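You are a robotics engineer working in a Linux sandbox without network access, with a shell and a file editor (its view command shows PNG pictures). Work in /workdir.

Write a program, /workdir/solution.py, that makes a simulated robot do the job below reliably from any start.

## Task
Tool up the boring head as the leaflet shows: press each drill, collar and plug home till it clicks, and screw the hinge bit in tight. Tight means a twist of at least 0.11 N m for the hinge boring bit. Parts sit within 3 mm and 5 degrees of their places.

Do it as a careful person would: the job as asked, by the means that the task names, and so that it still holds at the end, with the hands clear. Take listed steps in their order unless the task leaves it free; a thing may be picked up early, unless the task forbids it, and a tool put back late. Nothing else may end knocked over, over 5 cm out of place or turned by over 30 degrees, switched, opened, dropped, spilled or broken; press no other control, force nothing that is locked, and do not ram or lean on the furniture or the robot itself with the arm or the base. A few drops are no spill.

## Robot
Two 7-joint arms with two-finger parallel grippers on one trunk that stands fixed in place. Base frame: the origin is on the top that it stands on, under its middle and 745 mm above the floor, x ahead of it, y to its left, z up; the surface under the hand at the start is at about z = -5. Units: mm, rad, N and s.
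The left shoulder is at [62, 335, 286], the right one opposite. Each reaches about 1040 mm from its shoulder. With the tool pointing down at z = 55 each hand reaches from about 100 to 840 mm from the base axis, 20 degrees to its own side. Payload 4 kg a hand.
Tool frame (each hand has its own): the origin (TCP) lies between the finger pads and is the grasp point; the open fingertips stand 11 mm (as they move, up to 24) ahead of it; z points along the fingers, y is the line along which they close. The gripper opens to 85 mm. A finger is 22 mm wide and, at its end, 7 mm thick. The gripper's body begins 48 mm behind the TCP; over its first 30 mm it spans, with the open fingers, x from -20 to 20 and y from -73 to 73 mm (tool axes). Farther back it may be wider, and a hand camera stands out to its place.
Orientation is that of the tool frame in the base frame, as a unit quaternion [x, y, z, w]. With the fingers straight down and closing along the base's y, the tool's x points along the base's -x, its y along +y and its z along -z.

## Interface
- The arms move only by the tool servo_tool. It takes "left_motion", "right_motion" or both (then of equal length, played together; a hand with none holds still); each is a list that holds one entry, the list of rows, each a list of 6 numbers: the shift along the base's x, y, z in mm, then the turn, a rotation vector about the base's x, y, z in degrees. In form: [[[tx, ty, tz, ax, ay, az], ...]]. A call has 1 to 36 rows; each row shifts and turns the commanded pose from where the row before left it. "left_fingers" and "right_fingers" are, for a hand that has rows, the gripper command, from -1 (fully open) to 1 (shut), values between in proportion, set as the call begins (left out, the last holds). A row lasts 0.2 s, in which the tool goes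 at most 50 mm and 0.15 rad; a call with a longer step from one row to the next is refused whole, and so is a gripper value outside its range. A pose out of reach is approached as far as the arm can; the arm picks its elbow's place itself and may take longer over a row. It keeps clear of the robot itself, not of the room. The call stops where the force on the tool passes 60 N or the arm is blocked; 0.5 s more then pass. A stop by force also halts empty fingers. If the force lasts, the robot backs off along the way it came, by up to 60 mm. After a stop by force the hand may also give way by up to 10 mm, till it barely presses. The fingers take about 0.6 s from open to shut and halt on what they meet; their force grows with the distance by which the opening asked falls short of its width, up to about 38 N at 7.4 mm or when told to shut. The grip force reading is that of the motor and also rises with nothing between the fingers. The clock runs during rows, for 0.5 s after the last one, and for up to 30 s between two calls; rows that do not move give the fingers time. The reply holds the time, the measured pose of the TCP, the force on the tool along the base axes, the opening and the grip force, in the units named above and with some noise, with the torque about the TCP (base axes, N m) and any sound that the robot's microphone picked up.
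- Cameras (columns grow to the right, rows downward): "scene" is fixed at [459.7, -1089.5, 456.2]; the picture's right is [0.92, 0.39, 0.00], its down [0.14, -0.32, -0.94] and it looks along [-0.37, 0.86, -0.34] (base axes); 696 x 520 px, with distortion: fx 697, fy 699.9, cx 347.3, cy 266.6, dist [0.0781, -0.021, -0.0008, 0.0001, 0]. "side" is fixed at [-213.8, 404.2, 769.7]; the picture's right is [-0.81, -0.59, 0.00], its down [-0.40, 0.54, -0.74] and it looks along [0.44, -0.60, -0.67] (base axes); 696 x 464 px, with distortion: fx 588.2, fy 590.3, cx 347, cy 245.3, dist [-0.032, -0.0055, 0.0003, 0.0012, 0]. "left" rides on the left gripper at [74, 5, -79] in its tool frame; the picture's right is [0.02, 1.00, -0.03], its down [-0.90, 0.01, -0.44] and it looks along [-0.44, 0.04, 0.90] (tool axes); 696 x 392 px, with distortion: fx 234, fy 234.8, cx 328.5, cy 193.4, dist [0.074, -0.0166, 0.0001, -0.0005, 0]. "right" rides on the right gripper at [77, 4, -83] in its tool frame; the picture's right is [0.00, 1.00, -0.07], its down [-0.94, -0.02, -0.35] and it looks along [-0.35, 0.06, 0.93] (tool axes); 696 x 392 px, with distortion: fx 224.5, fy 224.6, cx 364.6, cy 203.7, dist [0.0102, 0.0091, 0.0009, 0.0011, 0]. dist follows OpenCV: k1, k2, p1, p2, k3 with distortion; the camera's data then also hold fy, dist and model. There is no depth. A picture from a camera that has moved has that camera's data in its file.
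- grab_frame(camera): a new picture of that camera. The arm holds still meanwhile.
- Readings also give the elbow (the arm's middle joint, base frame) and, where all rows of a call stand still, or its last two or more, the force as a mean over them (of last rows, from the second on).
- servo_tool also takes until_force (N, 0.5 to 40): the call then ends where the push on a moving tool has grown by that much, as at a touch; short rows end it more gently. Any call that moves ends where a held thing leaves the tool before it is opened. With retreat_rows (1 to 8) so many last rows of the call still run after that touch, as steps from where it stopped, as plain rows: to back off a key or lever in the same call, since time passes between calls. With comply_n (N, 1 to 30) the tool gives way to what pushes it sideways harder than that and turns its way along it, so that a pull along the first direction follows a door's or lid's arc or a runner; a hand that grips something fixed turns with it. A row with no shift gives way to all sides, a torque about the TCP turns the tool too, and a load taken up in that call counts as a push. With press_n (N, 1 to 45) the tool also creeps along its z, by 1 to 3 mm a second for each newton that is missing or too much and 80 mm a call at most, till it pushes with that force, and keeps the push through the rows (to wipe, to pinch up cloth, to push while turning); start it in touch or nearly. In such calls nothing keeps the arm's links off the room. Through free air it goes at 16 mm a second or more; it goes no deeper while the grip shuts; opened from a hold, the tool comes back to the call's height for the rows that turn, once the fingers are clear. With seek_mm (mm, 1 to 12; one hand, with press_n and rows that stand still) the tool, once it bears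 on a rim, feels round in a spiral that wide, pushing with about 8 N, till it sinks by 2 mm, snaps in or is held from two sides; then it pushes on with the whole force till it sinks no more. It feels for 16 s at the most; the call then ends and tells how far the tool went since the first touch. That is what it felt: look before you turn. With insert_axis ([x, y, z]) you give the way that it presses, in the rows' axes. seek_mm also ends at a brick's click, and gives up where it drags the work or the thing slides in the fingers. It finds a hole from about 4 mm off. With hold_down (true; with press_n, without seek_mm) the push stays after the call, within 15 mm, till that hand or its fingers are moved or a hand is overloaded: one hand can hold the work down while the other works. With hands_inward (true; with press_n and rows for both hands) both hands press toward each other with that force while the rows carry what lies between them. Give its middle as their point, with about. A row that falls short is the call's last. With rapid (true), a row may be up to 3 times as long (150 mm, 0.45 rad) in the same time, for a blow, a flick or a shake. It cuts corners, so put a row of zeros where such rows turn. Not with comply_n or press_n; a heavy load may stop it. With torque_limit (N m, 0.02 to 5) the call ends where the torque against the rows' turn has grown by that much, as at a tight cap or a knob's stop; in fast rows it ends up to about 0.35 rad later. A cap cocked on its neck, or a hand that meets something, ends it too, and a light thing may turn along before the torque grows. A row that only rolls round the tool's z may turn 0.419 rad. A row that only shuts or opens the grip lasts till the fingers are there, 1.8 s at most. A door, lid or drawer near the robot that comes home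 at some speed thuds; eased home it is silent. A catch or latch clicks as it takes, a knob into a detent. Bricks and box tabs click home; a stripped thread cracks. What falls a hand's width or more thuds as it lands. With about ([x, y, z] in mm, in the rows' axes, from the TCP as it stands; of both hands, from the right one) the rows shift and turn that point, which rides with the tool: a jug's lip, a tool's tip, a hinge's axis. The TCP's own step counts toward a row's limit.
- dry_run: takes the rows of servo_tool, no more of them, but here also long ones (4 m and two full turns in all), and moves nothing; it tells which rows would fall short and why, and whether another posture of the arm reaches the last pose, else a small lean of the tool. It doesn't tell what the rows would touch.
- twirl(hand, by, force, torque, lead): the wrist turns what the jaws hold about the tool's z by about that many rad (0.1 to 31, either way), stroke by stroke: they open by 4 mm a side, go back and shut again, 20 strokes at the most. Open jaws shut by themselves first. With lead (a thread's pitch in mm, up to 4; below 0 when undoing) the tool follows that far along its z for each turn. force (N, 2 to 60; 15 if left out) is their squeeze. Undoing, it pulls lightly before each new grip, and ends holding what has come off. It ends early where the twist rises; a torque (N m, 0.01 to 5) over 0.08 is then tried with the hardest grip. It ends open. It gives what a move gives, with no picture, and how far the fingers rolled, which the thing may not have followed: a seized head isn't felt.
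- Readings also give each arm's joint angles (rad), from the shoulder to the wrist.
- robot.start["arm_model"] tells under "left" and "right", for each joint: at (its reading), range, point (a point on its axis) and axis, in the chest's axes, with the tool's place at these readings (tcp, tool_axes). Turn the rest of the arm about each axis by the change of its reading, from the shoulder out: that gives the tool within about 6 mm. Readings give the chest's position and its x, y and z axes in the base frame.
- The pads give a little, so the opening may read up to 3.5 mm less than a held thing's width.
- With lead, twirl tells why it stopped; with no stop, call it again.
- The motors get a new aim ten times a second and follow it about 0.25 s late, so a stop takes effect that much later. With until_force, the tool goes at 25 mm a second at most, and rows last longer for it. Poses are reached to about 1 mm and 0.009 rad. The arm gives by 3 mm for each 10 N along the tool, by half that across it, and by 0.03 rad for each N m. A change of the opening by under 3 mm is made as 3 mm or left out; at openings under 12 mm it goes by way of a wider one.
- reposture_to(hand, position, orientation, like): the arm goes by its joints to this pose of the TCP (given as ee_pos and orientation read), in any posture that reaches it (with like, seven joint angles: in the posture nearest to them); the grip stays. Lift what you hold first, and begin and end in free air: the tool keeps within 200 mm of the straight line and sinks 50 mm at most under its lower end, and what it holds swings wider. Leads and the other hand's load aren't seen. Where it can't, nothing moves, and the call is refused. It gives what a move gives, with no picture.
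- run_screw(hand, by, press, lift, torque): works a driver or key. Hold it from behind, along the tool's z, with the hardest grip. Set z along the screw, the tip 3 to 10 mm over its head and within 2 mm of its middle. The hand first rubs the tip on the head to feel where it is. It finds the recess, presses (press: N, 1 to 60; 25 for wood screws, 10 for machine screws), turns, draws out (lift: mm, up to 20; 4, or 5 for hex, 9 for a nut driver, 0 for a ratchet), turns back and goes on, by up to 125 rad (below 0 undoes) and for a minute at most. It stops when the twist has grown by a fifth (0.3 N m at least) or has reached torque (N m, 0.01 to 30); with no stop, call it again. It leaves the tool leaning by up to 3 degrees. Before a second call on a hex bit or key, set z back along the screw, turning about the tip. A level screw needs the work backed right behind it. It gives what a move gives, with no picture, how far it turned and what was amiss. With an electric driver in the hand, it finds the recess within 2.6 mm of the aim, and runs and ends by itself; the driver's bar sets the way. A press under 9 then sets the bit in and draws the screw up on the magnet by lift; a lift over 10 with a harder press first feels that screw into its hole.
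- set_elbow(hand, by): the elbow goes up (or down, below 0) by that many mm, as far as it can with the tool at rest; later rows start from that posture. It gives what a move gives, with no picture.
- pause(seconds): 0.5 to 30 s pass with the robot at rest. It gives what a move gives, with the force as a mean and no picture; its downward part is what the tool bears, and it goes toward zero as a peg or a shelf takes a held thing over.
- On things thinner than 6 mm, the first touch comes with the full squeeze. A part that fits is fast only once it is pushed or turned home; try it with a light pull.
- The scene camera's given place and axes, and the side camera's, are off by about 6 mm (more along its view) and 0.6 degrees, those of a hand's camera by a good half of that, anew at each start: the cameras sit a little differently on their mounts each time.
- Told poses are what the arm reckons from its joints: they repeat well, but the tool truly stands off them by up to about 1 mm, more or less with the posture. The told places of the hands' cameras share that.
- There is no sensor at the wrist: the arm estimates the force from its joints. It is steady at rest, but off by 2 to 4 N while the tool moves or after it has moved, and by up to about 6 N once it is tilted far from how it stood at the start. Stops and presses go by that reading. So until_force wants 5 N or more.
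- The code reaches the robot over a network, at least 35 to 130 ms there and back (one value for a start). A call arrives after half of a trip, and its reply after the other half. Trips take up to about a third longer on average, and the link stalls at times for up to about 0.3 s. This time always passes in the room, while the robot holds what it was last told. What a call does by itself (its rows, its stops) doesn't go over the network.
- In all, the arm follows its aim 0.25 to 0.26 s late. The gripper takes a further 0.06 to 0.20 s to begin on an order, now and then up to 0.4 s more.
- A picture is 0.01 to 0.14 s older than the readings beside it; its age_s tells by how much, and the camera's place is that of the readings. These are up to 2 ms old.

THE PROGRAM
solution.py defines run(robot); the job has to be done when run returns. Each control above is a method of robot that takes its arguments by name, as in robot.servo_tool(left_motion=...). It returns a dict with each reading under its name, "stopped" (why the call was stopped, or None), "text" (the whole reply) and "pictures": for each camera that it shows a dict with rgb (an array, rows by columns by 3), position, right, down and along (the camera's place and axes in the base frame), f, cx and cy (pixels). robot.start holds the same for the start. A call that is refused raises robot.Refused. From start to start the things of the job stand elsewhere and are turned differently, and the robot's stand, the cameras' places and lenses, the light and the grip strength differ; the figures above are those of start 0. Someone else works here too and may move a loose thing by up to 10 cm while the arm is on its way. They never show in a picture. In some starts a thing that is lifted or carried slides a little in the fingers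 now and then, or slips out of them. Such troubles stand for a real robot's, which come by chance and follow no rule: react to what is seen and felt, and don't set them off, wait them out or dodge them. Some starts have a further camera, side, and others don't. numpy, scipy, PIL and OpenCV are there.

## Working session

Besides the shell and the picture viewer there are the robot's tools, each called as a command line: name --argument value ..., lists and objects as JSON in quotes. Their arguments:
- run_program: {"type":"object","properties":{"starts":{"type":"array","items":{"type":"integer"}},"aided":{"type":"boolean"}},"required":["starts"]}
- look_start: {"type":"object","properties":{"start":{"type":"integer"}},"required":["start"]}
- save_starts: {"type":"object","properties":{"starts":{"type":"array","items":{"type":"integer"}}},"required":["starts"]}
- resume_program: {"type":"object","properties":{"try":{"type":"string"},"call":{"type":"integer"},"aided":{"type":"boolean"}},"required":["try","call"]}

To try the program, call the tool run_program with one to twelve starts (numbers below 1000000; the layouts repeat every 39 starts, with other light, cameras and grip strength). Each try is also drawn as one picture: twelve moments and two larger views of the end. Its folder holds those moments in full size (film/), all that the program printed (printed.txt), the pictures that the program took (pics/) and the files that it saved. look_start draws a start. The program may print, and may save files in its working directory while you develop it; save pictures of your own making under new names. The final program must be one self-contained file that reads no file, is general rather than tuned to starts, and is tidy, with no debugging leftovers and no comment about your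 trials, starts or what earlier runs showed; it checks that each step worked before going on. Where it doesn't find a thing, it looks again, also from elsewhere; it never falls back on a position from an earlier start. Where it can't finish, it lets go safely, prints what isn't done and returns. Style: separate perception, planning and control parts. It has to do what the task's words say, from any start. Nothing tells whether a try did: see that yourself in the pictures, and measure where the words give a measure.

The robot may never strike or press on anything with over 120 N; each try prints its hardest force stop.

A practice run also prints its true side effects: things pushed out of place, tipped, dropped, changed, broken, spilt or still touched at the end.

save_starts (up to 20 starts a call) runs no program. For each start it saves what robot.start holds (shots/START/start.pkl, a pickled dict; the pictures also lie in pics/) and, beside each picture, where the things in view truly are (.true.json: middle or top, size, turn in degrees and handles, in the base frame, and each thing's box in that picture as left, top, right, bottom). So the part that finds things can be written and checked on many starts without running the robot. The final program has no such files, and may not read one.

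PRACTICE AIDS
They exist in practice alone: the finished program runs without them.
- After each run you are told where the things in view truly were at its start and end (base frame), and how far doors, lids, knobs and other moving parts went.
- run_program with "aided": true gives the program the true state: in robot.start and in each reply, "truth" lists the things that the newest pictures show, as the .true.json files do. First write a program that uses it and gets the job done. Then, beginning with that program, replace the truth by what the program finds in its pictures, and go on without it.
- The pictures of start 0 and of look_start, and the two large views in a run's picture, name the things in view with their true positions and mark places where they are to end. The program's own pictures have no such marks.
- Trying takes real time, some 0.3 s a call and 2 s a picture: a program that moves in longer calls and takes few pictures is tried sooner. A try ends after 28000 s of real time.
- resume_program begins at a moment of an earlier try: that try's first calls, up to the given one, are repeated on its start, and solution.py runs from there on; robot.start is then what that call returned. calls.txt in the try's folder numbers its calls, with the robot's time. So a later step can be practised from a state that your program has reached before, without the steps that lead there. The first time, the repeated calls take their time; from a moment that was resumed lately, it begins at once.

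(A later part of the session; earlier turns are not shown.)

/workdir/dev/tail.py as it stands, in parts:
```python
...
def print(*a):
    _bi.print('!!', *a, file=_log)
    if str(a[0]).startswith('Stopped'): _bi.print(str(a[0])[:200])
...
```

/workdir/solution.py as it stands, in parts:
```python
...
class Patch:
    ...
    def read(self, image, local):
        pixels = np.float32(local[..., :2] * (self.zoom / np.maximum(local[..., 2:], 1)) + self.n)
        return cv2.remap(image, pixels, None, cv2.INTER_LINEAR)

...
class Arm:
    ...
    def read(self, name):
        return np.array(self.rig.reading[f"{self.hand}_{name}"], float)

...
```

run_program --starts '[261490,593437,906877,156724,989879,93139,614060,673218,228954,537662,460021,800364]'

```text
start 261490: the program ran to its end; ended at 961 s after 518 calls; force stops 0; side effects: none; picture: runs/042_start261490/film.png
truly, at the start (base frame, mm): thin black drill middle [457.0, -412.0, 37.0], turned -52.0 degrees; thin orange drill middle [20.0, 137.0, 37.0], turned -52.0 degrees; thin black drill middle [100.0, 134.0, 37.0], turned -52.0 degrees; thin orange drill middle [472.0, -334.0, 37.0], turned -52.0 degrees; thin black drill middle [68.0, 175.0, 37.0], turned -52.0 degrees; thick black drill middle [85.0, 56.0, 37.0], turned -52.0 degrees; thick orange drill middle [489.0, -453.0, 37.0], turned -52.0 degrees; countersink collar middle [513.0, -381.0, 26.0], turned -58.0 degrees; countersink collar middle [515.0, -427.0, 26.0], turned -65.0 degrees; blanking plug middle [228.0, 16.0, 2.0], turned 39.0 degrees; blanking plug middle [331.0, -366.0, 2.0], turned -143.0 degrees; hinge boring bit middle [266.0, 81.0, 5.0], turned 65.0 degrees; boring head leaflet middle [594.0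, -31.0, 130.0], turned -60.0 degrees
truly, at the end (base frame, mm): thin black drill middle [260.0, -124.0, 100.0], turned -36.0 degrees; thin orange drill middle [242.0, -101.0, 100.0], turned -36.0 degrees; thin black drill middle [223.0, -77.0, 100.0], turned -51.0 degrees; thin orange drill middle [279.0, -148.0, 100.0], turned -37.0 degrees; thin black drill middle [298.0, -172.0, 100.0], turned -81.0 degrees; thick black drill middle [185.0, -30.0, 100.0], turned -52.0 degrees; thick orange drill middle [317.0, -195.0, 100.0], turned -22.0 degrees; countersink collar middle [185.0, -30.0, 109.0], turned -43.0 degrees; countersink collar middle [317.0, -195.0, 109.0], turned -65.0 degrees; blanking plug middle [204.0, -53.0, 81.0], turned 144.0 degrees; blanking plug middle [336.0, -219.0, 81.0], turned -66.0 degrees; hinge boring bit middle [366.0, -258.0, 94.0], turned 30.0 degrees

start 593437: the program ran to its end; ended at 1101 s after 589 calls; force stops 0; side effects: none; picture: runs/042_start593437/film.png
truly, at the start (base frame, mm): thin black drill middle [257.0, 133.0, 47.0], turned -88.0 degrees; thin orange drill middle [193.0, 130.0, 47.0], turned -88.0 degrees; thin black drill middle [225.0, -629.0, 47.0], turned -88.0 degrees; thin orange drill middle [197.0, 21.0, 47.0], turned -88.0 degrees; thin black drill middle [223.0, -574.0, 47.0], turned -88.0 degrees; thick black drill middle [284.0, -516.0, 47.0], turned -88.0 degrees; thick orange drill middle [259.0, 78.0, 47.0], turned -88.0 degrees; countersink collar middle [273.0, -562.0, 35.0], turned -82.0 degrees; countersink collar middle [296.0, -616.0, 35.0], turned 120.0 degrees; blanking plug middle [335.0, 141.0, 9.0], turned 15.0 degrees; blanking plug middle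 [125.0, -269.0, 9.0], turned -84.0 degrees; hinge boring bit middle [351.0, -166.0, 13.0], turned -175.0 degrees; boring head leaflet middle [502.0, -368.0, 126.0], turned -87.0 degrees
truly, at the end (base frame, mm): thin black drill middle [232.0, -160.0, 113.0], turned -88.0 degrees; thin orange drill middle [236.0, -256.0, 113.0], turned 18.0 degrees; thin black drill middle [238.0, -288.0, 113.0], turned -28.0 degrees; thin orange drill middle [234.0, -192.0, 113.0], turned -72.0 degrees; thin black drill middle [235.0, -224.0, 113.0], turned 122.0 degrees; thick black drill middle [229.0, -96.0, 113.0], turned -87.0 degrees; thick orange drill middle [239.0, -320.0, 113.0], turned -132.0 degrees; countersink collar middle [229.0, -96.0, 123.0], turned -83.0 degrees; countersink collar middle [239.0, -320.0, 123.0], turned 74.0 degrees; blanking plug middle [240.0, -352.0, 93.0], turned 83.0 degrees; blanking plug middle [231.0, -128.0, 93.0], turned -73.0 degrees; hinge boring bit middle [243.0, -404.0, 107.0], turned 148.0 degrees
the plug is not where it was
the plug is not where it was

start 906877: the program ran to its end; ended at 1172 s after 633 calls; force stops 0; side effects: none; picture: runs/042_start906877/film.png
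truly, at the start (base frame, mm): thin black drill middle [128.0, 50.0, 42.0], turned -77.0 degrees; thin orange drill middle [259.0, -531.0, 42.0], turned -77.0 degrees; thin black drill middle [165.0, 170.0, 42.0], turned -77.0 degrees; thin orange drill middle [104.0, 156.0, 42.0], turned -77.0 degrees; thin black drill middle [308.0, -464.0, 42.0], turned -77.0 degrees; thick black drill middle [177.0, 117.0, 42.0], turned -77.0 degrees; thick orange drill middle [271.0, -584.0, 42.0], turned -77.0 degrees; countersink collar middle [273.0, -488.0, 31.0], turned 89.0 degrees; countersink collar middle [316.0, -566.0, 31.0], turned -59.0 degrees; blanking plug middle [81.0, 6.0, 5.0], turned 120.0 degrees; blanking plug middle [150.0, -439.0, 5.0], turned 86.0 degrees; hinge boring bit middle [137.0, -235.0, 9.0], turned -69.0 degrees; boring head leaflet middle [517.0, -245.0, 134.0], turned -81.0 degrees
truly, at the end (base frame, mm): thin black drill middle [194.0, -123.0, 108.0], turned -62.0 degrees; thin orange drill middle [215.0, -216.0, 108.0], turned 72.0 degrees; thin black drill middle [222.0, -246.0, 108.0], turned 87.0 degrees; thin orange drill middle [201.0, -154.0, 108.0], turned -77.0 degrees; thin black drill middle [208.0, -185.0, 108.0], turned -48.0 degrees; thick black drill middle [180.0, -61.0, 108.0], turned -78.0 degrees; thick orange drill middle [229.0, -277.0, 108.0], turned -47.0 degrees; countersink collar middle [180.0, -61.0, 118.0], turned 90.0 degrees; countersink collar middle [229.0, -277.0, 118.0], turned -147.0 degrees; blanking plug middle [187.0, -92.0, 88.0], turned -55.0 degrees; blanking plug middle [236.0, -308.0, 88.0], turned 28.0 degrees; hinge boring bit middle [247.0, -358.0, 102.0], turned -152.0 degrees
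the plug is not where it was

start 156724: the program ran to its end; ended at 1104 s after 608 calls; force stops 0; side effects: none; picture: runs/042_start156724/film.png
truly, at the start (base frame, mm): thin black drill middle [275.0, -615.0, 44.0], turned -88.0 degrees; thin orange drill middle [249.0, 34.0, 44.0], turned -88.0 degrees; thin black drill middle [273.0, -562.0, 44.0], turned -88.0 degrees; thin orange drill middle [307.0, 143.0, 44.0], turned -88.0 degrees; thin black drill middle [245.0, 141.0, 44.0], turned -88.0 degrees; thick black drill middle [333.0, -506.0, 44.0], turned -88.0 degrees; thick orange drill middle [309.0, 90.0, 44.0], turned -88.0 degrees; countersink collar middle [282.0, -511.0, 32.0], turned -58.0 degrees; countersink collar middle [328.0, -587.0, 32.0], turned 167.0 degrees; blanking plug middle [226.0, -226.0, 7.0], turned -175.0 degrees; blanking plug middle [215.0, -572.0, 7.0], turned 11.0 degrees; hinge boring bit middle [364.0, -95.0, 10.0], turned 60.0 degrees; boring head leaflet middle [590.0, -92.0, 140.0], turned -80.0 degrees
truly, at the end (base frame, mm): thin black drill middle [288.0, -275.0, 108.0], turned -73.0 degrees; thin orange drill middle [284.0, -182.0, 108.0], turned -103.0 degrees; thin black drill middle [285.0, -213.0, 108.0], turned -117.0 degrees; thin orange drill middle [286.0, -244.0, 108.0], turned -88.0 degrees; thin black drill middle [283.0, -151.0, 108.0], turned -88.0 degrees; thick black drill middle [280.0, -88.0, 108.0], turned -88.0 degrees; thick orange drill middle [289.0, -306.0, 108.0], turned -88.0 degrees; countersink collar middle [280.0, -88.0, 118.0], turned -66.0 degrees; countersink collar middle [289.0, -306.0, 118.0], turned -178.0 degrees; blanking plug middle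 [281.0, -120.0, 89.0], turned -58.0 degrees; blanking plug middle [290.0, -337.0, 89.0], turned -88.0 degrees; hinge boring bit middle [292.0, -388.0, 102.0], turned 66.0 degrees
the thin black drill slipped in the fingers
the plug did not go into its place
the collar is not where it was

start 989879: the program ran to its end; ended at 1267 s after 663 calls; force stops 0; side effects: none; picture: runs/042_start989879/film.png
truly, at the start (base frame, mm): thin black drill middle [162.0, -541.0, 39.0], turned -91.0 degrees; thin orange drill middle [177.0, 57.0, 39.0], turned -91.0 degrees; thin black drill middle [239.0, 158.0, 39.0], turned -91.0 degrees; thin orange drill middle [223.0, -492.0, 39.0], turned -91.0 degrees; thin black drill middle [179.0, 160.0, 39.0], turned -91.0 degrees; thick black drill middle [238.0, 107.0, 39.0], turned -91.0 degrees; thick orange drill middle [161.0, -593.0, 39.0], turned -91.0 degrees; countersink collar middle [201.0, -609.0, 27.0], turned -179.0 degrees; countersink collar middle [200.0, -529.0, 27.0], turned -81.0 degrees; blanking plug middle [158.0, 213.0, 4.0], turned -52.0 degrees; blanking plug middle [157.0, -446.0, 4.0], turned 86.0 degrees; hinge boring bit middle [323.0, -176.0, 7.0], turned -9.0 degrees; boring head leaflet middle [511.0, -134.0, 122.0], turned -88.0 degrees
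truly, at the end (base frame, mm): thin black drill middle [195.0, -195.0, 100.0], turned 103.0 degrees; thin orange drill middle [196.0, -165.0, 100.0], turned -167.0 degrees; thin black drill middle [194.0, -254.0, 100.0], turned -166.0 degrees; thin orange drill middle [195.0, -224.0, 100.0], turned -16.0 degrees; thin black drill middle [197.0, -135.0, 100.0], turned -107.0 degrees; thick black drill middle [198.0, -75.0, 100.0], turned -61.0 degrees; thick orange drill middle [193.0, -284.0, 100.0], turned 14.0 degrees; countersink collar middle [193.0, -284.0, 110.0], turned 4.0 degrees; countersink collar middle [198.0, -75.0, 110.0], turned -23.0 degrees; blanking plug middle [198.0, -105.0, 82.0], turned 104.0 degrees; blanking plug middle [192.0, -314.0, 82.0], turned 118.0 degrees; hinge boring bit middle [191.0, -362.0, 95.0], turned -46.0 degrees
the plug is not where it was
no way was found to bring the plug to its seat

start 93139: the program ran to its end; ended at 1262 s after 679 calls; force stops 0; side effects: none; picture: runs/042_start93139/film.png
truly, at the start (base frame, mm): thin black drill middle [321.0, -561.0, 40.0], turned -82.0 degrees; thin orange drill middle [235.0, 32.0, 40.0], turned -82.0 degrees; thin black drill middle [372.0, -502.0, 40.0], turned -82.0 degrees; thin orange drill middle [328.0, -612.0, 40.0], turned -82.0 degrees; thin black drill middle [221.0, 133.0, 40.0], turned -82.0 degrees; thick black drill middle [287.0, 91.0, 40.0], turned -82.0 degrees; thick orange drill middle [280.0, 141.0, 40.0], turned -82.0 degrees; countersink collar middle [360.0, -546.0, 29.0], turned -73.0 degrees; countersink collar middle [379.0, -599.0, 29.0], turned 97.0 degrees; blanking plug middle [404.0, -226.0, 5.0],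 turned 85.0 degrees; blanking plug middle [233.0, -387.0, 5.0], turned -79.0 degrees; hinge boring bit middle [262.0, 225.0, 9.0], turned -154.0 degrees; boring head leaflet middle [553.0, -181.0, 139.0], turned -81.0 degrees
truly, at the end (base frame, mm): thin black drill middle [304.0, -273.0, 101.0], turned -52.0 degrees; thin orange drill middle [291.0, -185.0, 101.0], turned -66.0 degrees; thin black drill middle [296.0, -214.0, 101.0], turned -52.0 degrees; thin orange drill middle [300.0, -243.0, 101.0], turned -52.0 degrees; thin black drill middle [287.0, -155.0, 101.0], turned -67.0 degrees; thick black drill middle [279.0, -96.0, 101.0], turned -82.0 degrees; thick orange drill middle [308.0, -302.0, 101.0], turned 137.0 degrees; countersink collar middle [279.0, -96.0, 111.0], turned -58.0 degrees; countersink collar middle [308.0, -302.0, 111.0], turned 96.0 degrees; blanking plug middle [283.0, -126.0, 83.0], turned 83.0 degrees; blanking plug middle [313.0, -331.0, 83.0], turned -166.0 degrees; hinge boring bit middle [319.0, -379.0, 96.0], turned -68.0 degrees
the right arm stopped on its way: stopped (right hand): the held thing left the tool; the commanded pose is now the measured one
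the thick orange drill did not go into its place
the plug is not where it was
the left arm stopped on its way: stopped (left hand): the held thing left the tool; the commanded pose is now the measured one

start 614060: the program ran to its end; ended at 1113 s after 627 calls; force stops 0; side effects: none; picture: runs/042_start614060/film.png
truly, at the start (base frame, mm): thin black drill middle [244.0, -557.0, 36.0], turned -85.0 degrees; thin orange drill middle [185.0, 144.0, 36.0], turned -85.0 degrees; thin black drill middle [248.0, -610.0, 36.0], turned -85.0 degrees; thin orange drill middle [246.0, 149.0, 36.0], turned -85.0 degrees; thin black drill middle [194.0, 38.0, 36.0], turned -85.0 degrees; thick black drill middle [301.0, -498.0, 36.0], turned -85.0 degrees; thick orange drill middle [251.0, 96.0, 36.0], turned -85.0 degrees; countersink collar middle [382.0, -543.0, 0.0], turned -99.0 degrees; countersink collar middle [299.0, -589.0, 25.0], turned -2.0 degrees; blanking plug middle [346.0, -259.0, 0.0], turned -75.0 degrees; blanking plug middle [375.0, -204.0, 0.0], turned -3.0 degrees; hinge boring bit middle [117.0, -135.0, 3.0], turned 100.0 degrees; boring head leaflet middle [544.0, -312.0, 134.0], turned -84.0 degrees
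truly, at the end (base frame, mm): thin black drill middle [240.0, -207.0, 100.0], turned -40.0 degrees; thin orange drill middle [238.0, -177.0, 100.0], turned -55.0 degrees; thin black drill middle [246.0, -269.0, 100.0], turned -130.0 degrees; thin orange drill middle [243.0, -238.0, 100.0], turned -145.0 degrees; thin black drill middle [235.0, -146.0, 100.0], turned -115.0 degrees; thick black drill middle [230.0, -84.0, 100.0], turned -85.0 degrees; thick orange drill middle [248.0, -300.0, 100.0], turned -115.0 degrees; countersink collar middle [248.0, -300.0, 110.0], turned 147.0 degrees; countersink collar middle [230.0, -84.0, 110.0], turned -2.0 degrees; blanking plug middle [251.0, -331.0, 81.0], turned -56.0 degrees; blanking plug middle [233.0, -115.0, 81.0], turned 49.0 degrees; hinge boring bit middle [255.0, -381.0, 94.0], turned 164.0 degrees

start 673218: the program ran to its end; ended at 1196 s after 715 calls; force stops 0; side effects: none; picture: runs/042_start673218/film.png
truly, at the start (base frame, mm): thin black drill middle [208.0, 168.0, 39.0], turned -93.0 degrees; thin orange drill middle [165.0, -584.0, 39.0], turned -93.0 degrees; thin black drill middle [231.0, -485.0, 39.0], turned -93.0 degrees; thin orange drill middle [266.0, 113.0, 39.0], turned -93.0 degrees; thin black drill middle [269.0, 164.0, 39.0], turned -93.0 degrees; thick black drill middle [202.0, 64.0, 39.0], turned -93.0 degrees; thick orange drill middle [168.0, -533.0, 39.0], turned -93.0 degrees; countersink collar middle [214.0, -534.0, 28.0], turned -101.0 degrees; countersink collar middle [195.0, -571.0, 28.0], turned -102.0 degrees; blanking plug middle [349.0, -3.0, 4.0], turned 99.0 degrees; blanking plug middle [124.0, -207.0, 4.0], turned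 -131.0 degrees; hinge boring bit middle [332.0, 131.0, 7.0], turned 106.0 degrees; boring head leaflet middle [490.0, -139.0, 132.0], turned -97.0 degrees
truly, at the end (base frame, mm): thin black drill middle [216.0, -127.0, 102.0], turned -94.0 degrees; thin orange drill middle [211.0, -217.0, 102.0], turned 117.0 degrees; thin black drill middle [213.0, -187.0, 102.0], turned -4.0 degrees; thin orange drill middle [215.0, -157.0, 102.0], turned -79.0 degrees; thin black drill middle [209.0, -247.0, 102.0], turned -93.0 degrees; thick black drill middle [220.0, -67.0, 102.0], turned -93.0 degrees; thick orange drill middle [208.0, -277.0, 102.0], turned -63.0 degrees; countersink collar middle [220.0, -67.0, 111.0], turned -116.0 degrees; countersink collar middle [208.0, -277.0, 111.0], turned 94.0 degrees; blanking plug middle [206.0, -308.0, 83.0], turned 87.0 degrees; blanking plug middle [218.0, -97.0, 83.0], turned -63.0 degrees; hinge boring bit middle [203.0, -356.0, 96.0], turned -58.0 degrees

start 228954: the program ran to its end; ended at 1183 s after 625 calls; force stops 0; side effects: none; picture: runs/042_start228954/film.png
truly, at the start (base frame, mm): thin black drill middle [208.0, -520.0, 37.0], turned -86.0 degrees; thin orange drill middle [225.0, 185.0, 37.0], turned -86.0 degrees; thin black drill middle [164.0, 181.0, 37.0], turned -86.0 degrees; thin orange drill middle [228.0, 133.0, 37.0], turned -86.0 degrees; thin black drill middle [171.0, 77.0, 37.0], turned -86.0 degrees; thick black drill middle [266.0, -464.0, 37.0], turned -86.0 degrees; thick orange drill middle [212.0, -572.0, 37.0], turned -86.0 degrees; countersink collar middle [281.0, -520.0, 26.0], turned 10.0 degrees; countersink collar middle [242.0,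 -562.0, 26.0], turned -178.0 degrees; blanking plug middle [266.0, 178.0, 2.0], turned -130.0 degrees; blanking plug middle [325.0, -393.0, 2.0], turned -94.0 degrees; hinge boring bit middle [269.0, -153.0, 10.0], turned -70.0 degrees; boring head leaflet middle [470.0, -111.0, 132.0], turned -96.0 degrees
truly, at the end (base frame, mm): thin black drill middle [212.0, -171.0, 100.0], turned -26.0 degrees; thin orange drill middle [214.0, -202.0, 100.0], turned -131.0 degrees; thin black drill middle [216.0, -232.0, 100.0], turned -117.0 degrees; thin orange drill middle [210.0, -141.0, 100.0], turned -72.0 degrees; thin black drill middle [208.0, -111.0, 100.0], turned -101.0 degrees; thick black drill middle [204.0, -50.0, 100.0], turned -86.0 degrees; thick orange drill middle [218.0, -262.0, 100.0], turned -131.0 degrees; countersink collar middle [204.0, -50.0, 110.0], turned 14.0 degrees; countersink collar middle [218.0, -262.0, 110.0], turned -139.0 degrees; blanking plug middle [206.0, -80.0, 81.0], turned -87.0 degrees; blanking plug middle [220.0, -292.0, 81.0], turned -92.0 degrees; hinge boring bit middle [223.0, -342.0, 95.0], turned 39.0 degrees
the right arm stopped on its way: stopped (right hand): the held thing left the tool; the commanded pose is now the measured one

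start 537662: the program ran to its end; ended at 1209 s after 631 calls; force stops 0; side effects: none; picture: runs/042_start537662/film.png
truly, at the start (base frame, mm): thin black drill middle [257.0, -555.0, 46.0], turned -81.0 degrees; thin orange drill middle [265.0, -609.0, 46.0], turned -81.0 degrees; thin black drill middle [218.0, 97.0, 46.0], turned -81.0 degrees; thin orange drill middle [311.0, -492.0, 46.0], turned -81.0 degrees; thin black drill middle [210.0, 150.0, 46.0], turned -81.0 degrees; thick black drill middle [164.0, 33.0, 46.0], turned -81.0 degrees; thick orange drill middle [147.0, 141.0, 46.0], turned -81.0 degrees; countersink collar middle [311.0, -560.0, 34.0], turned -143.0 degrees; countersink collar middle [305.0, -608.0, 34.0], turned 145.0 degrees; blanking plug middle [312.0, 99.0, 9.0], turned -166.0 degrees; blanking plug middle [363.0, -512.0, 9.0], turned 65.0 degrees; hinge boring bit middle [131.0, -197.0, 12.0], turned 107.0 degrees; boring head leaflet middle [455.0, -199.0, 125.0], turned -70.0 degrees
truly, at the end (base frame, mm): thin black drill middle [229.0, -207.0, 111.0], turned -36.0 degrees; thin orange drill middle [234.0, -238.0, 111.0], turned -141.0 degrees; thin black drill middle [219.0, -144.0, 111.0], turned -66.0 degrees; thin orange drill middle [224.0, -175.0, 111.0], turned -36.0 degrees; thin black drill middle [239.0, -269.0, 111.0], turned 84.0 degrees; thick black drill middle [209.0, -82.0, 111.0], turned -81.0 degrees; thick orange drill middle [244.0, -300.0, 111.0], turned 53.0 degrees; countersink collar middle [209.0, -82.0, 122.0], turned -150.0 degrees; countersink collar middle [244.0, -300.0, 122.0], turned -163.0 degrees; blanking plug middle [214.0, -113.0, 92.0], turned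 97.0 degrees; blanking plug middle [249.0, -331.0, 92.0], turned -55.0 degrees; hinge boring bit middle [257.0, -382.0, 106.0], turned -8.0 degrees
the plug is not where it was

start 460021: the program ran to its end; ended at 1017 s after 576 calls; force stops 0; side effects: none; picture: runs/042_start460021/film.png
truly, at the start (base frame, mm): thin black drill middle [105.0, 249.0, 39.0], turned -59.0 degrees; thin orange drill middle [54.0, 218.0, 39.0], turned -59.0 degrees; thin black drill middle [131.0, 205.0, 39.0], turned -59.0 degrees; thin orange drill middle [435.0, -311.0, 39.0], turned -59.0 degrees; thin black drill middle [106.0, 130.0, 39.0], turned -59.0 degrees; thick black drill middle [436.0, -430.0, 39.0], turned -59.0 degrees; thick orange drill middle [410.0, -385.0, 39.0], turned -59.0 degrees; countersink collar middle [406.0, -330.0, 27.0], turned -79.0 degrees; countersink collar middle [464.0, -383.0, 27.0], turned 125.0 degrees; blanking plug middle [194.0, 248.0, 4.0], turned -26.0 degrees; blanking plug middle [412.0, -96.0, 4.0], turned 13.0 degrees; hinge boring bit middle [272.0, 17.0, 7.0], turned 127.0 degrees; boring head leaflet middle [523.0, 24.0, 137.0], turned -57.0 degrees
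truly, at the end (base frame, mm): thin black drill middle [285.0, -125.0, 100.0], turned -89.0 degrees; thin orange drill middle [240.0, -48.0, 100.0], turned -29.0 degrees; thin black drill middle [255.0, -74.0, 100.0], turned -74.0 degrees; thin orange drill middle [270.0, -99.0, 100.0], turned -104.0 degrees; thin black drill middle [225.0, -22.0, 100.0], turned -74.0 degrees; thick black drill middle [194.0, 29.0, 100.0], turned -30.0 degrees; thick orange drill middle [300.0, -151.0, 100.0], turned -59.0 degrees; countersink collar middle [194.0, 29.0, 110.0], turned -64.0 degrees; countersink collar middle [300.0, -151.0, 110.0], turned 125.0 degrees; blanking plug middle [315.0, -176.0, 81.0], turned -30.0 degrees; blanking plug middle [210.0, 3.0, 81.0], turned -51.0 degrees; hinge boring bit middle [340.0, -218.0, 94.0], turned -11.0 degrees

start 800364: the program ran to its end; ended at 1197 s after 647 calls; force stops 0; side effects: none; picture: runs/042_start800364/film.png
truly, at the start (base frame, mm): thin black drill middle [243.0, 152.0, 44.0], turned -85.0 degrees; thin orange drill middle [295.0, -496.0, 44.0], turned -85.0 degrees; thin black drill middle [184.0, 148.0, 44.0], turned -85.0 degrees; thin orange drill middle [243.0, -603.0, 44.0], turned -85.0 degrees; thin black drill middle [192.0, 45.0, 44.0], turned -85.0 degrees; thick black drill middle [239.0, -552.0, 44.0], turned -85.0 degrees; thick orange drill middle [248.0, 101.0, 44.0], turned -85.0 degrees; countersink collar middle [282.0, -540.0, 32.0], turned 51.0 degrees; countersink collar middle [303.0, -574.0, 32.0], turned -82.0 degrees; blanking plug middle [344.0, 171.0, 9.0], turned 58.0 degrees; blanking plug middle [392.0, -553.0, 9.0], turned 12.0 degrees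; hinge boring bit middle [159.0, -37.0, 12.0], turned -107.0 degrees; boring head leaflet middle [498.0, -234.0, 141.0], turned -99.0 degrees
truly, at the end (base frame, mm): thin black drill middle [241.0, -263.0, 105.0], turned -70.0 degrees; thin orange drill middle [234.0, -174.0, 105.0], turned 94.0 degrees; thin black drill middle [237.0, -203.0, 105.0], turned -115.0 degrees; thin orange drill middle [239.0, -233.0, 105.0], turned 94.0 degrees; thin black drill middle [232.0, -144.0, 105.0], turned -100.0 degrees; thick black drill middle [227.0, -84.0, 105.0], turned -100.0 degrees; thick orange drill middle [244.0, -293.0, 105.0], turned -85.0 degrees; countersink collar middle [227.0, -84.0, 115.0], turned 36.0 degrees; countersink collar middle [244.0, -293.0, 115.0], turned -66.0 degrees; blanking plug middle [230.0, -114.0, 87.0], turned -56.0 degrees; blanking plug middle [246.0, -323.0, 87.0], turned -40.0 degrees; hinge boring bit middle [250.0, -371.0, 100.0], turned -167.0 degrees
the thick black drill slipped in the fingers
the thick black drill did not go into its place
the thick black drill did not go into its place
the thick black drill did not go into its place
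the right arm stopped on its way: stopped (right hand): the held thing left the tool; the commanded pose is now the measured one
the thin orange drill did not go into its place
```

```bash
cd /workdir && cmp solution.py runs/042_start800364/solution.py && echo "same file" && ls runs/042_start800364 && tail -n 22 runs/042_start800364/calls.txt | cut -c1-260
```

```text
same file
calls.txt
film
film.png
pics
printed.txt
solution.py
622 1146.4 s servo_tool
623 1150.3 s servo_tool
624 1151.3 s servo_tool
625 1152.5 s servo_tool
626 1158.1 s servo_tool
627 1163.3 s servo_tool
628 1164.5 s servo_tool
629 1166.8 s servo_tool
630 1167.8 s servo_tool
631 1171.6 s servo_tool
632 1172.6 s servo_tool
633 1174.3 s servo_tool
634 1179.5 s servo_tool
635 1182.2 s servo_tool
636 1183.5 s servo_tool
637 1184.5 s servo_tool
638 1185.5 s servo_tool
639 1188.7 s servo_tool
640 1189.9 s servo_tool
641 1192.2 s reposture_to
642 1194.5 s reposture_to
643 1196.7 s reposture_to
```

```bash
cd /workdir && cat src/g_control.py; cat dev/tail.py
```

```text
# ======================================================================================
# Control
# ======================================================================================

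class Refusal(Setback):
    """The robot refused a call, and nothing moved."""


class Rig:
    """The robot and its latest readings."""

    def __init__(self, robot):
        self.robot = robot
        self.reading = robot.start
        self.clicks = self.pops = 0
        self.arms = {hand: Arm(self, hand) for hand in ("left", "right")}

    def call(self, control, **arguments):
        try:
            reply = getattr(self.robot, control)(**arguments)
        except self.robot.Refused as refusal:
            raise Refusal(f"{control} was refused: {refusal}") from None
        if "time_s" in reply:
            self.reading = reply
        heard = str(reply.get("heard"))
        self.clicks += heard.count("snap") + heard.count("click")
        self.pops += heard.count("pop")
        return reply

    @property
    def clicked(self):
        """Whether more parts have clicked home than have popped out since the counts were last cleared."""
        return self.clicks > self.pops

    def other(self, arm):
        return next(a for a in self.arms.values() if a is not arm)


class Arm:
    """One arm with its gripper and camera. `aim` is the pose that it was last told to take,
    `hold` how it holds a part, if it has one."""
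    HARDEST_PRESS = 50.0
    MOST_GIVE = 1.5
    TIGHT, PROOF = 0.28, 0.05

    def __init__(self, rig, hand):
        self.rig, self.hand = rig, hand
        self.model = ArmModel(rig.reading, hand)
        self.aim, self.hold = self.pose, None
        self.camera = Camera()
        self.refused = []

    def read(self, name):
        return np.array(self.rig.reading[f"{self.hand}_{name}"], float)

    @property
    def pose(self):
        return Pose(self.read("ee_pos"), Rotation.from_quat(self.read("orientation")).as_matrix())

    @property
    def joints(self):
        return self.read("joint angles")

    @property
    def opening(self):
        return float(self.read("opening"))

    @property
    def loaded(self):
        """Whether the part is still between the fingers at all."""
        return bool(self.hold) and self.opening > 2

    @property
    def holding(self):
        """Whether the fingers stand as wide as the held part is."""
        if not self.hold or self.hold.kind == "skew":
            return bool(self.hold) and self.opening > 6
        return -5.0 < self.opening - self.hold.width < 2.5

    def height_over(self, pose):
        return float(self.pose.p[2] - pose.p[2])

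    def look(self):
        picture = self.rig.call("grab_frame", camera=self.hand)["pictures"][self.hand]
        return View(picture, self.camera, self.pose, self.opening)

    def _rows(self, rows, **options):
        motion = {f"{self.hand}_motion": [np.asarray(rows, float).tolist()]}
        return self.rig.call("servo_tool", **motion, **options)["stopped"]

    def rest(self, rows=1, **options):
        return self._rows(np.zeros((rows, 6)), **options)

    def set_opening(self, opening):
        if abs(opening - self.opening) > 1.5:
            self.rest(**{f"{self.hand}_fingers": float(np.clip(1 - opening / 42.5, -1, 1))})

    def grip(self, hold):
        """Shuts the fingers; tells whether they have the part."""
        self.set_opening(0)
        self.hold = hold
        return self.holding

    def let_go(self, opening):
        """Opens in two steps, so that the pads come off the part gently."""
        if self.hold:
            self.set_opening(self.opening + 5)
        self.set_opening(max(opening, self.opening))
        self.hold = None

    def glide(self, goal, speed=120.0, **options):
        """Moves the aim along a straight line; tells why the arm stopped early, or None."""
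        shift, spin = goal.p - self.aim.p, rotvec_of(goal.R @ self.aim.R.T)
        count = int(np.clip(max(norm(shift) / (0.2 * speed), norm(spin) / 0.12), 0, 34)) + 1
        row = np.concatenate([shift, np.degrees(spin)]) / count
        stopped = self._rows([row] * count + [np.zeros(6)], **options)
        if stopped and "row's line" in stopped:
            self.aim = self.aim.shifted((self.pose.p - self.aim.p) @ unit(shift) * unit(shift))
        else:
            self.aim = self.pose if stopped else goal
        if not stopped and norm(self.pose.p - goal.p) > 8 + self.MOST_GIVE * norm(self.read("force")):
            self.aim = self.pose
            raise Setback(f"the {self.hand} arm fell short of {goal.p.round()}")
        return stopped

    def lower_to(self, height, over, speed, force):
        """Goes straight down to a height over a pose; tells whether it met something before."""
        return bool(self.glide(self.aim.shifted((over.p[2] + height - self.aim.p[2]) * UP), speed, until_force=force))

    def sweep(self, stroke, pressing):
        """Makes a level stroke that either bears down lightly or ends at a firm touch."""
        if not pressing:
            self.glide(self.aim.shifted(stroke), speed=20, until_force=10)
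            return
        rows = np.outer([0] * 4 + [1] * 12 + [0], [*stroke / 12, 0, 0, 0])
        self._rows(rows, press_n=8, insert_axis=[0, 0, -1])
        self.aim = self.pose

    def unload(self, level):
        """Goes straight down toward a level until it touches something, lets go there and comes back."""
        start = self.aim
        self.lower_to(level + 20, BASE, 25, 6)
        self.let_go(self.opening + 12)
        self.glide(start)

    def travel(self, path, goal=None):
        """Follows postures; the last one is brought exactly to `goal`, if that is given."""
        for q in path:
            hops = np.linspace(self.joints, q, int(np.abs(q - self.joints)[:6].max() / 0.8) + 2)[1:]
            for k, hop in enumerate(hops):
                exact = goal is not None and q is path[-1] and k == len(hops) - 1
                pose = goal if exact else self.model.pose(hop)
                try:
                    reply = self.rig.call("reposture_to", hand=self.hand, position=pose.p.tolist(),
                                          orientation=Rotation.from_matrix(pose.R).as_quat().tolist(), like=hop.tolist())
                except Refusal:
                    self.refused += [(self.joints + hop) / 2, hop]
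                    raise
                self.aim = self.pose if reply["stopped"] else pose
                if reply["stopped"]:
                    raise Setback(f"the {self.hand} arm stopped on its way: {reply['stopped']}")

    def feed(self, seated, depth):
        """Lowers the held part by `depth` into or onto its counterpart, feeling for the way if it
        lands on the rim. Tells whether it went in."""
        def entered():
            return self.holding and (self.rig.clicked or self.height_over(seated) < max(depth - 5, 1.5))

        for spiral in (3, 6, 0):
            if not entered():
                self.lower_to(max(depth - 8, 0), seated, 10, 6)
            if spiral and self.holding and not entered():
                self.rest(3, press_n=9, seek_mm=spiral, insert_axis=[0, 0, -1])
                self.aim = self.pose
        return entered()

    def press_home(self, seated):
        """Pushes straight down, harder and harder, until the part clicks. Tells whether it clicked
        or at least bore the push."""
        self.lower_to(1.5, seated, 25, 12)
        for _ in range(24):
            force = self.read("force")[2]
            if self.rig.clicked or norm(self.read("force")) > self.HARDEST_PRESS or self.height_over(seated) < -6:
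                break
            self.glide(self.aim.shifted(-(3.0 if force < 36 else 1.5) * UP), speed=10)
        self.glide(Pose(np.append(self.aim.p[:2], self.pose.p[2]), self.aim.R))
        return self.rig.clicked or force > self.HARDEST_PRESS / 3

    def circle(self, about, angle, step, **options):
        """Turns the hand round an upright axis, by about `step` a row; tells how far it got."""
        calls, turned = int(abs(angle) / (30 * step)) + 1, 0.0
        count = int(abs(angle) / calls / step) + 1
        rows = [[0, 0, 0, 0, 0, np.degrees(angle) / calls / count]] * count + [[0] * 6]
        for _ in range(calls):
            stopped = self._rows(rows, about=((about - self.aim.p) * [1, 1, 0]).tolist(), **options)
            goal, turned = self.aim.turned(turn(angle / calls * UP), about), turned + angle / calls
            self.aim = self.pose if stopped else goal
            if stopped:
                return turned + rotvec_of(self.aim.R @ goal.R.T)[2]
        return turned

    def stroke(self, about, sweep, opening):
        """Turns the held part clockwise until it resists, by `sweep` at the most, lets go and turns
        back. Gives the angle and the twist that the part bore just before the fingers came off it."""
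        angle = self.circle(about, self.PROOF - sweep, 0.055, torque_limit=0.35)
        angle += self.circle(about, -self.PROOF, 0.03)
        loaded = self.read("wrist_torque")[2]
        self.let_go(opening)
        twist = loaded - self.read("wrist_torque")[2]
        self.circle(about, -angle, 0.14)
        return -angle, twist




# ---- development harness ----
import json as _json, time as _time, sys as _sys, pickle as _pickle, builtins as _bi
_log = open('log.txt', 'w', buffering=1)
_meta = open('views.jsonl', 'w', buffering=1)
np.set_printoptions(suppress=True, precision=2, linewidth=200)
def dbg(*a): _bi.print('#', *a, file=_log)
def print(*a):
    _bi.print('!!', *a, file=_log)
    if str(a[0]).startswith('Stopped'): _bi.print(str(a[0])[:200])
_state = {'n': 0, 'truth': {}, 't0': _time.time()}
_call = Rig.call
def _logged(self, control, **k):
    h = k.get('hand') or k.get('camera') or ('left' if 'left_motion' in k else 'right')
    if h not in ('left', 'right'): h = 'left'
    a = {x: (np.round(np.sum(v[0], axis=0), 1).tolist() + [len(v[0])] if x.endswith('motion') else np.round(v, 2).tolist() if not isinstance(v, (str, bool)) else v) for x, v in k.items() if x not in ('hand', 'orientation', 'camera')}
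    try:
        r = _call(self, control, **k)
    except Setback as e:
        _bi.print('REFUSED', control, h, a, e, file=_log); raise
    _state['n'] += 1
    if 'truth' in r: _state['truth'] = r['truth']
    g = self.reading
    if control == 'grab_frame':
        _meta.write(_json.dumps({'n': _state['n'], 'hand': k['camera'], 'p': g[h + '_ee_pos'], 'q': g[h + '_orientation'], 'open': g[h + '_opening'], 'truth': r.get('truth'), 'joints': {x: g[x + '_joint angles'] for x in ('left', 'right')}}) + '\n')
        _state['v'] = _state.get('v', -1) + 1
        _bi.print(_state['n'], 'LOOK', h, 'view', _state['v'], file=_log); return r
    extra = {x: v for x, v in r.items() if not x.startswith(('left_', 'right_', 'chest', 'truth', 'text', 'pictures', 'time', 'left joints', 'right joints')) and v is not None}
    arm = self.arms[h]
    for x in list(extra):
        if x.startswith('stopped ') : del extra[x]
    if 'stopped' in extra: extra['stopped'] = extra['stopped'].split(': ', 1)[-1][:70]
    if arm.hold and r.get('truth'):
        c = arm.pose.world(arm.hold.part.centre); t = min(r['truth'], key=lambda t: norm(np.array(t.get('centre', [9999] * 3)) - c))
        extra['slid'] = np.round((np.array(t.get('centre', [0] * 3)) - c) @ arm.pose.R).astype(int).tolist(), int(t.get('tilt', 0) - np.degrees(angle_between(arm.pose.R @ arm.hold.part.axis, UP)))
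    if 'like' in a: extra['dq'] = round(float(np.abs(np.array(a.pop('like')) - g[h + '_joint angles']).max()), 2); a.pop('position'); extra['q'] = np.round(g[h + '_joint angles'], 2).tolist()
    _bi.print(_state['n'], f"{g['time_s']:.0f}s/{_time.time() - _state['t0']:.0f}", control[:5], h[0], ' '.join(f"{x.replace(h + '_', '')[:7]}={v}" for x, v in a.items()).replace('.0,', ',').replace(', ', ','), '->', g[h + '_ee_pos'], 'F', g[h + '_force'], 'T', g[h + '_wrist_torque'][2], 'o', g[h + '_opening'], extra or '', file=_log)
    if 'seek_mm' in k or control == 'twirl' or _state.get('verbose'): _bi.print('   TEXT', ' | '.join(l for l in r['text'].split('\n') if not l.startswith(('left_', 'right_', 'chest', 'time_s')))[:400], file=_log)
    return r
Rig.call = _logged

_run = run
def run(robot):
    import traceback, faulthandler
    faulthandler.dump_traceback_later(4500, exit=True, file=_log)
    try: _run(robot)
    except Exception:
        _bi.print(traceback.format_exc(), file=_log); raise
    faulthandler.cancel_dump_traceback_later()
    dbg('END')
```

View /workdir/runs/042_start800364/film.png

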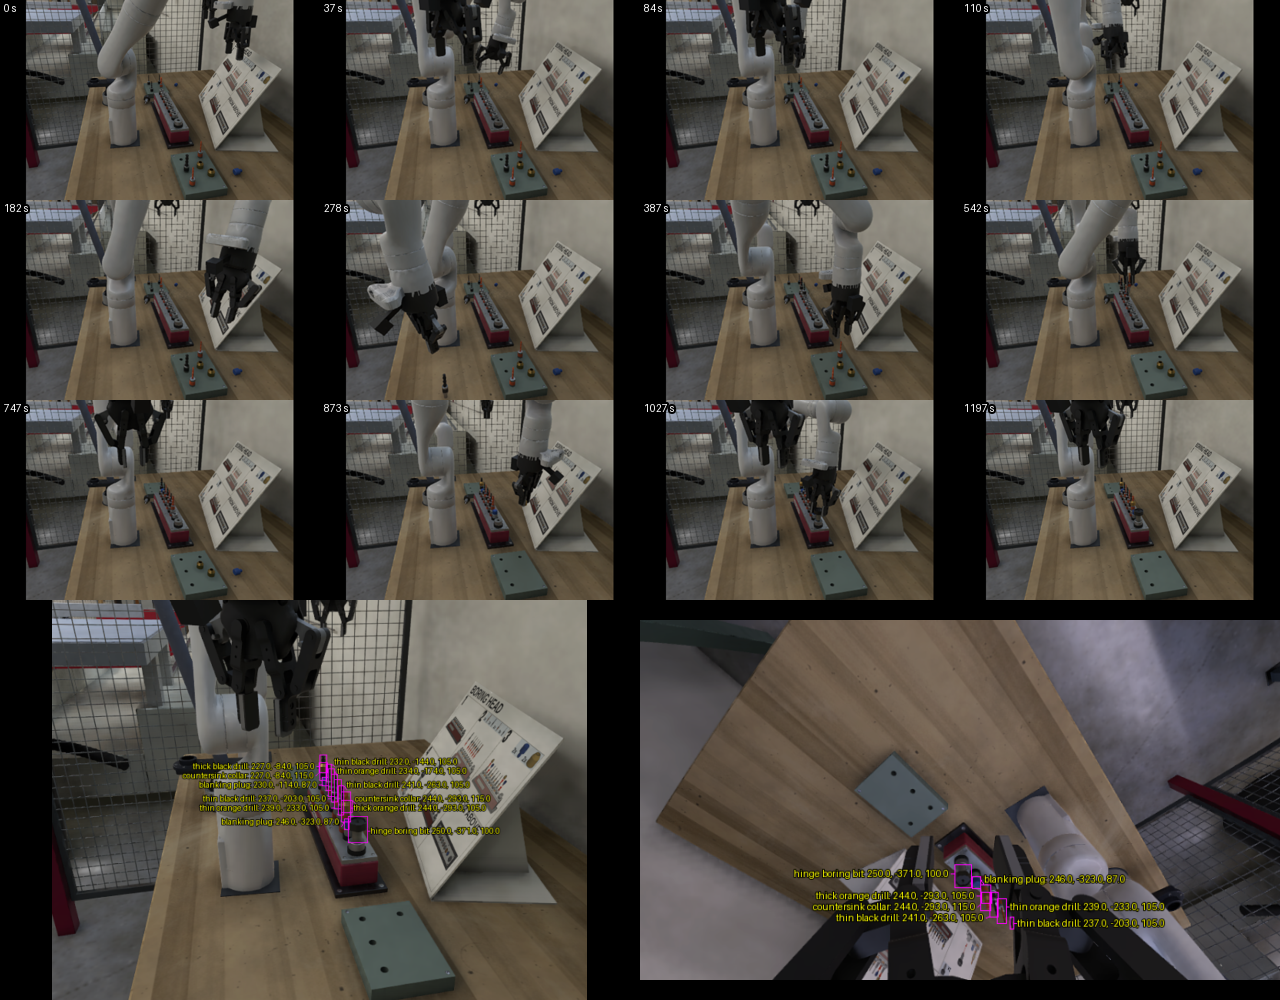

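```bash
cd /workdir && cmp solution.py runs/042_start800364/solution.py && echo "same file as tested"; echo "Stopped lines: $(cat runs/04[12]_start*/printed.txt | grep -c '^Stopped')"; python3 - <<'E'
import ast,re,collections,tokenize,builtins
src=open('solution.py').read();t=ast.parse(src)
words=collections.Counter(tok.string for tok in tokenize.generate_tokens(open('solution.py').readline) if tok.type==tokenize.NAME)
defs=set()
for n in ast.walk(t):
    if isinstance(n,(ast.FunctionDef,ast.ClassDef)): defs.add(n.name)
    elif isinstance(n,ast.Name) and isinstance(n.ctx,ast.Store): defs.add(n.id)
    elif isinstance(n,ast.Attribute) and isinstance(n.ctx,ast.Store): defs.add(n.attr)
    elif isinstance(n,ast.arg): defs.add(n.arg)
    elif isinstance(n,ast.ExceptHandler) and n.name: defs.add(n.name)
    elif isinstance(n,(ast.Import,ast.ImportFrom)): defs|={a.asname or a.name for a in n.names}
print('used once:',sorted(d for d in defs if words[d]<2 and not d.startswith('__')))
print('undefined:',sorted({n.id for n in ast.walk(t) if isinstance(n,ast.Name) and n.id not in defs and not hasattr(builtins,n.id)}))
print('longest line',max(map(len,src.split('\n'))))
print([l for l in src.split('\n') if re.match(r'(import|from) ',l)])
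E
grep -n -i -E "dbg|truth|\bopen\(|pickle|imwrite|\btrial|practice|earlier run|layout|todo|sleep" solution.py; echo "-- comments and prints"; grep -n -E "^\s*#|  # |print\(" solution.py | grep -v "=====" | cut -c1-170; echo "-- printed"; for d in runs/04[12]_start*; do echo "${d#*start}: left=$(grep -c 'left the tool' $d/printed.txt) slipped=$(grep -c 'slipped' $d/printed.txt) notin=$(grep -c 'did not go' $d/printed.txt) moved=$(grep -c 'not where' $d/printed.txt) noway=$(grep -c 'no way' $d/printed.txt)"; done
```

```text
same file as tested
Stopped lines: 0
used once: ['run']
undefined: []
longest line 141
['from contextlib import contextmanager', 'from dataclasses import dataclass, replace', 'from functools import lru_cache', 'from itertools import islice, product, takewhile', 'import cv2', 'import numpy as np', 'from scipy import ndimage', 'from scipy.optimize import least_squares', 'from scipy.spatial.transform import Rotation']
-- comments and prints
30:        print(setback)
159:# Perception
813:    # A small error of height looks like a shift along the line of sight, so such a shift is not believed.
926:# Planning
1649:# Control
1862:# The job
1865:# The leaflet's steps: each part with its socket, counted from the end away from the hinge spindle.
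2231:                print(setback)
2244:            print(setback)
2517:        print(f"Stopped: {setback}. Not done: " + ", ".join(f"{name} at socket {socket + 1}" for name, socket in steps))
-- printed
480113: left=0 slipped=0 notin=0 moved=0 noway=0
57291: left=2 slipped=0 notin=0 moved=0 noway=0
156724: left=0 slipped=1 notin=1 moved=1 noway=0
228954: left=1 slipped=0 notin=0 moved=0 noway=0
261490: left=0 slipped=0 notin=0 moved=0 noway=0
460021: left=0 slipped=0 notin=0 moved=0 noway=0
537662: left=0 slipped=0 notin=0 moved=1 noway=0
593437: left=0 slipped=0 notin=0 moved=2 noway=0
614060: left=0 slipped=0 notin=0 moved=0 noway=0
673218: left=0 slipped=0 notin=0 moved=0 noway=0
800364: left=1 slipped=1 notin=4 moved=0 noway=0
906877: left=0 slipped=0 notin=0 moved=1 noway=0
93139: left=2 slipped=0 notin=1 moved=1 noway=0
989879: left=0 slipped=0 notin=0 moved=1 noway=1
```

```bash
cd /workdir && cat dev/cam.py | head -30; grep -n -A42 "^class Leaflet" src/b_percept.py; grep -n -A32 "^class View" src/b_percept.py; ls runs/042_start800364/pics | head -16
```

```text
import numpy as np, cv2, json
class Cam:
    def __init__(s,p):
        s.p=np.array(p['position'],float); s.R=np.array([p['right'],p['down'],p['along']],float)
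        s.K=np.array([[p['f'],0,p['cx']],[0,p.get('fy',p['f']),p['cy']],[0,0,1.]]); s.d=np.array(p.get('dist',[0]*5),float)
        s.rgb=p.get('rgb')
    def proj(s,X):
        X=np.asarray(X,float); c=(X-s.p)@s.R.T; z=np.maximum(c[...,2],1e-3)
        x=c[...,0]/z;y=c[...,1]/z;r2=np.minimum(x*x+y*y,4);k1,k2,p1,p2,k3=s.d
        g=1+k1*r2+k2*r2*r2+k3*r2**3
        xd=x*g+2*p1*x*y+p2*(r2+2*x*x);yd=y*g+p1*(r2+2*y*y)+2*p2*x*y
        return np.stack([s.K[0,0]*xd+s.K[0,2],s.K[1,1]*yd+s.K[1,2]],-1)
    def sample(s,X,interp=cv2.INTER_CUBIC):
        uv=s.proj(X).astype(np.float32)
        return cv2.remap(s.rgb,uv[...,0],uv[...,1],interp)
def load(path):
    p=json.load(open(path+'.json')); p['rgb']=cv2.imread(path+'.png')[...,::-1].copy(); return p
def plane(cam,o,u,v,ur,vr,res,grid=10,gain=1.0):
    U,V=np.meshgrid(np.arange(ur[0],ur[1],res),np.arange(vr[0],vr[1],res))
    im=cam.sample(np.array(o)+U[...,None]*np.array(u)+V[...,None]*np.array(v))[...,::-1]
    im=(255*(im/255.)**gain).astype(np.uint8).copy()
    if grid:
        ov=im.copy()
        for a in range(int(np.ceil(ur[0]/grid))*grid,int(ur[1]),grid):
            x=int(round((a-ur[0])/res));cv2.line(ov,(x,0),(x,9999),(0,255,0),1)
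            if a%(2*grid)==0:cv2.putText(im,str(a),(x-8,10),0,.35,(0,255,255),1);cv2.putText(ov,str(a),(x-8,10),0,.35,(0,255,255),1)
        for a in range(int(np.ceil(vr[0]/grid))*grid,int(vr[1]),grid):
            y=int(round((a-vr[0])/res));cv2.line(ov,(0,y),(9999,y),(0,255,0),1)
            if a%(2*grid)==0:cv2.putText(im,str(a),(0,y+3),0,.35,(0,255,255),1);cv2.putText(ov,str(a),(0,y+3),0,.35,(0,255,255),1)
        im=cv2.addWeighted(im,.8,ov,.2,0)
263:class Leaflet:
264-    """The leaflet on its easel. Its frame lies mid-way along the lower edge, with x to the reader's
265-    right and y up the sheet; the sheet measures 400 by 285 times `scale`."""
266-    frame: Pose
267-    scale: float
268-
269-    SLOPE = np.radians(60)
270-    DRAWINGS = ((-183, -73, 178, 206, 1.0), (-54, 54, 149, 175, 0.5), (73, 182, 154, 180, 0.5),
271-                (-54, 54, 44, 73, 1.0), (70, 186, 46, 75, 0.9), (-140, -119, 68, 88, 0.8),
272-                (-190, -10, 260, 280, 0.5), (68, 186, 115, 129, 0.45))
273-
274-    @staticmethod
275-    def at(x, bench_z):
276-        axes = turn(UP * x[2]) @ turn([Leaflet.SLOPE, 0, 0])
277-        return Leaflet(Pose(np.array([x[0], x[1], bench_z + 6]), axes), float(x[3]))
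278-
279-    def solids(self):
280-        w, h = 200 * self.scale + 4, 285 * self.scale + 4
281-        foot = Pose(self.frame.p, self.frame.R @ turn([-self.SLOPE, 0, 0]))
282-        return [replace(Solid.box(self.frame, [-w, -2, -12], [w, h, 2.5]), light=True),
283-                Solid.box(foot, [-w, 0.3 * h, -8], [w, 0.66 * h, 0.5 * h])]
284-
285-
286-def find_leaflet(views, head):
287-    """Fits the sheet, with its dark drawings, to the views. None if it is not there."""
288-    pattern = np.full((405, 520), 0.45, np.float32)
289-    pattern[60:345, 60:460] = 1
290-    for left, right, low, high, dark in Leaflet.DRAWINGS:
291-        pattern[60 + low:60 + high, 260 + left:260 + right] = 1 - dark
292-    shades, masks = [], []
293-    for view in views:
294-        pixels = grid(np.arange(0, view.size[0], 4), np.arange(0, view.size[1], 4))[..., :2]
295-        mask = view.sees(view.pose.p + 200 * view.rays(pixels)).astype(np.float32)
296-        masks.append(cv2.erode(cv2.resize(mask, tuple(view.size)), np.ones((13, 13))))
297-        shades.append(np.log(view.rgb.min(axis=-1).astype(np.float32) + 25))
298-
299-    def scorer(blur, step):
300-        spots = grid(np.arange(-230, 231, step), np.arange(-30, 280, step)).reshape(-1, 3)
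301-        expected = cv2.GaussianBlur(pattern, (0, 0), blur)[60 + spots[:, 1].astype(int), 260 + spots[:, 0].astype(int)]
302-        images = [np.dstack([cv2.GaussianBlur(s * m, (0, 0), blur * 0.6)
303-                             / (cv2.GaussianBlur(m, (0, 0), blur * 0.6) + 1e-4), m]) for s, m in zip(shades, masks)]
304-
305-        def score(xs):
13:class View:
14-    """A hand camera's picture, with the pose and opening of that hand."""
15-
16-    def __init__(self, picture, camera, tool, opening):
17-        self.camera, self.tool, self.opening = camera, tool, opening
18-        self.rgb = np.ascontiguousarray(picture["rgb"])
19-        axes = np.column_stack([picture["right"], picture["down"], picture["along"]])
20-        self.told = Pose(np.array(picture["position"], float), Rotation.from_matrix(axes).as_matrix())
21-        self.focal = np.array([picture["f"], picture.get("fy", picture["f"])], float)
22-        self.centre = np.array([picture["cx"], picture["cy"]], float)
23-        self.dist = np.array(picture.get("dist", np.zeros(5)), float)
24-        self.size = np.array(self.rgb.shape[1::-1])
25-        self._pose = None, None
26-
27-    def mounted(self, mount):
28-        return Pose(self.told.world(mount[:3]), self.told.R @ turn(mount[3:] / 1000))
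29-
30-    @property
31-    def pose(self):
32-        if self._pose[0] is not self.camera.mount:
33-            self._pose = self.camera.mount, self.mounted(self.camera.mount)
34-        return self._pose[1]
35-
36-    def _distort(self, xy):
37-        k1, k2, p1, p2, k3 = self.dist
38-        x, y = xy[..., 0], xy[..., 1]
39-        r2 = np.minimum(x * x + y * y, 4.0)
40-        gain = 1 + r2 * (k1 + r2 * (k2 + r2 * k3))
41-        return np.stack([x * gain + 2 * p1 * x * y + p2 * (r2 + 2 * x * x),
42-                         y * gain + 2 * p2 * x * y + p1 * (r2 + 2 * y * y)], axis=-1)
43-
44-    def project(self, points, pose=None):
45-        c = (pose or self.pose).local(points)
000_left.json
000_left.png
000_right.json
000_right.png
000_scene.json
000_scene.png
000_side.json
000_side.png
014_left.json
014_left.png
017_left.json
017_left.png
021_left.json
021_left.png
025_left.json
025_left.png
```

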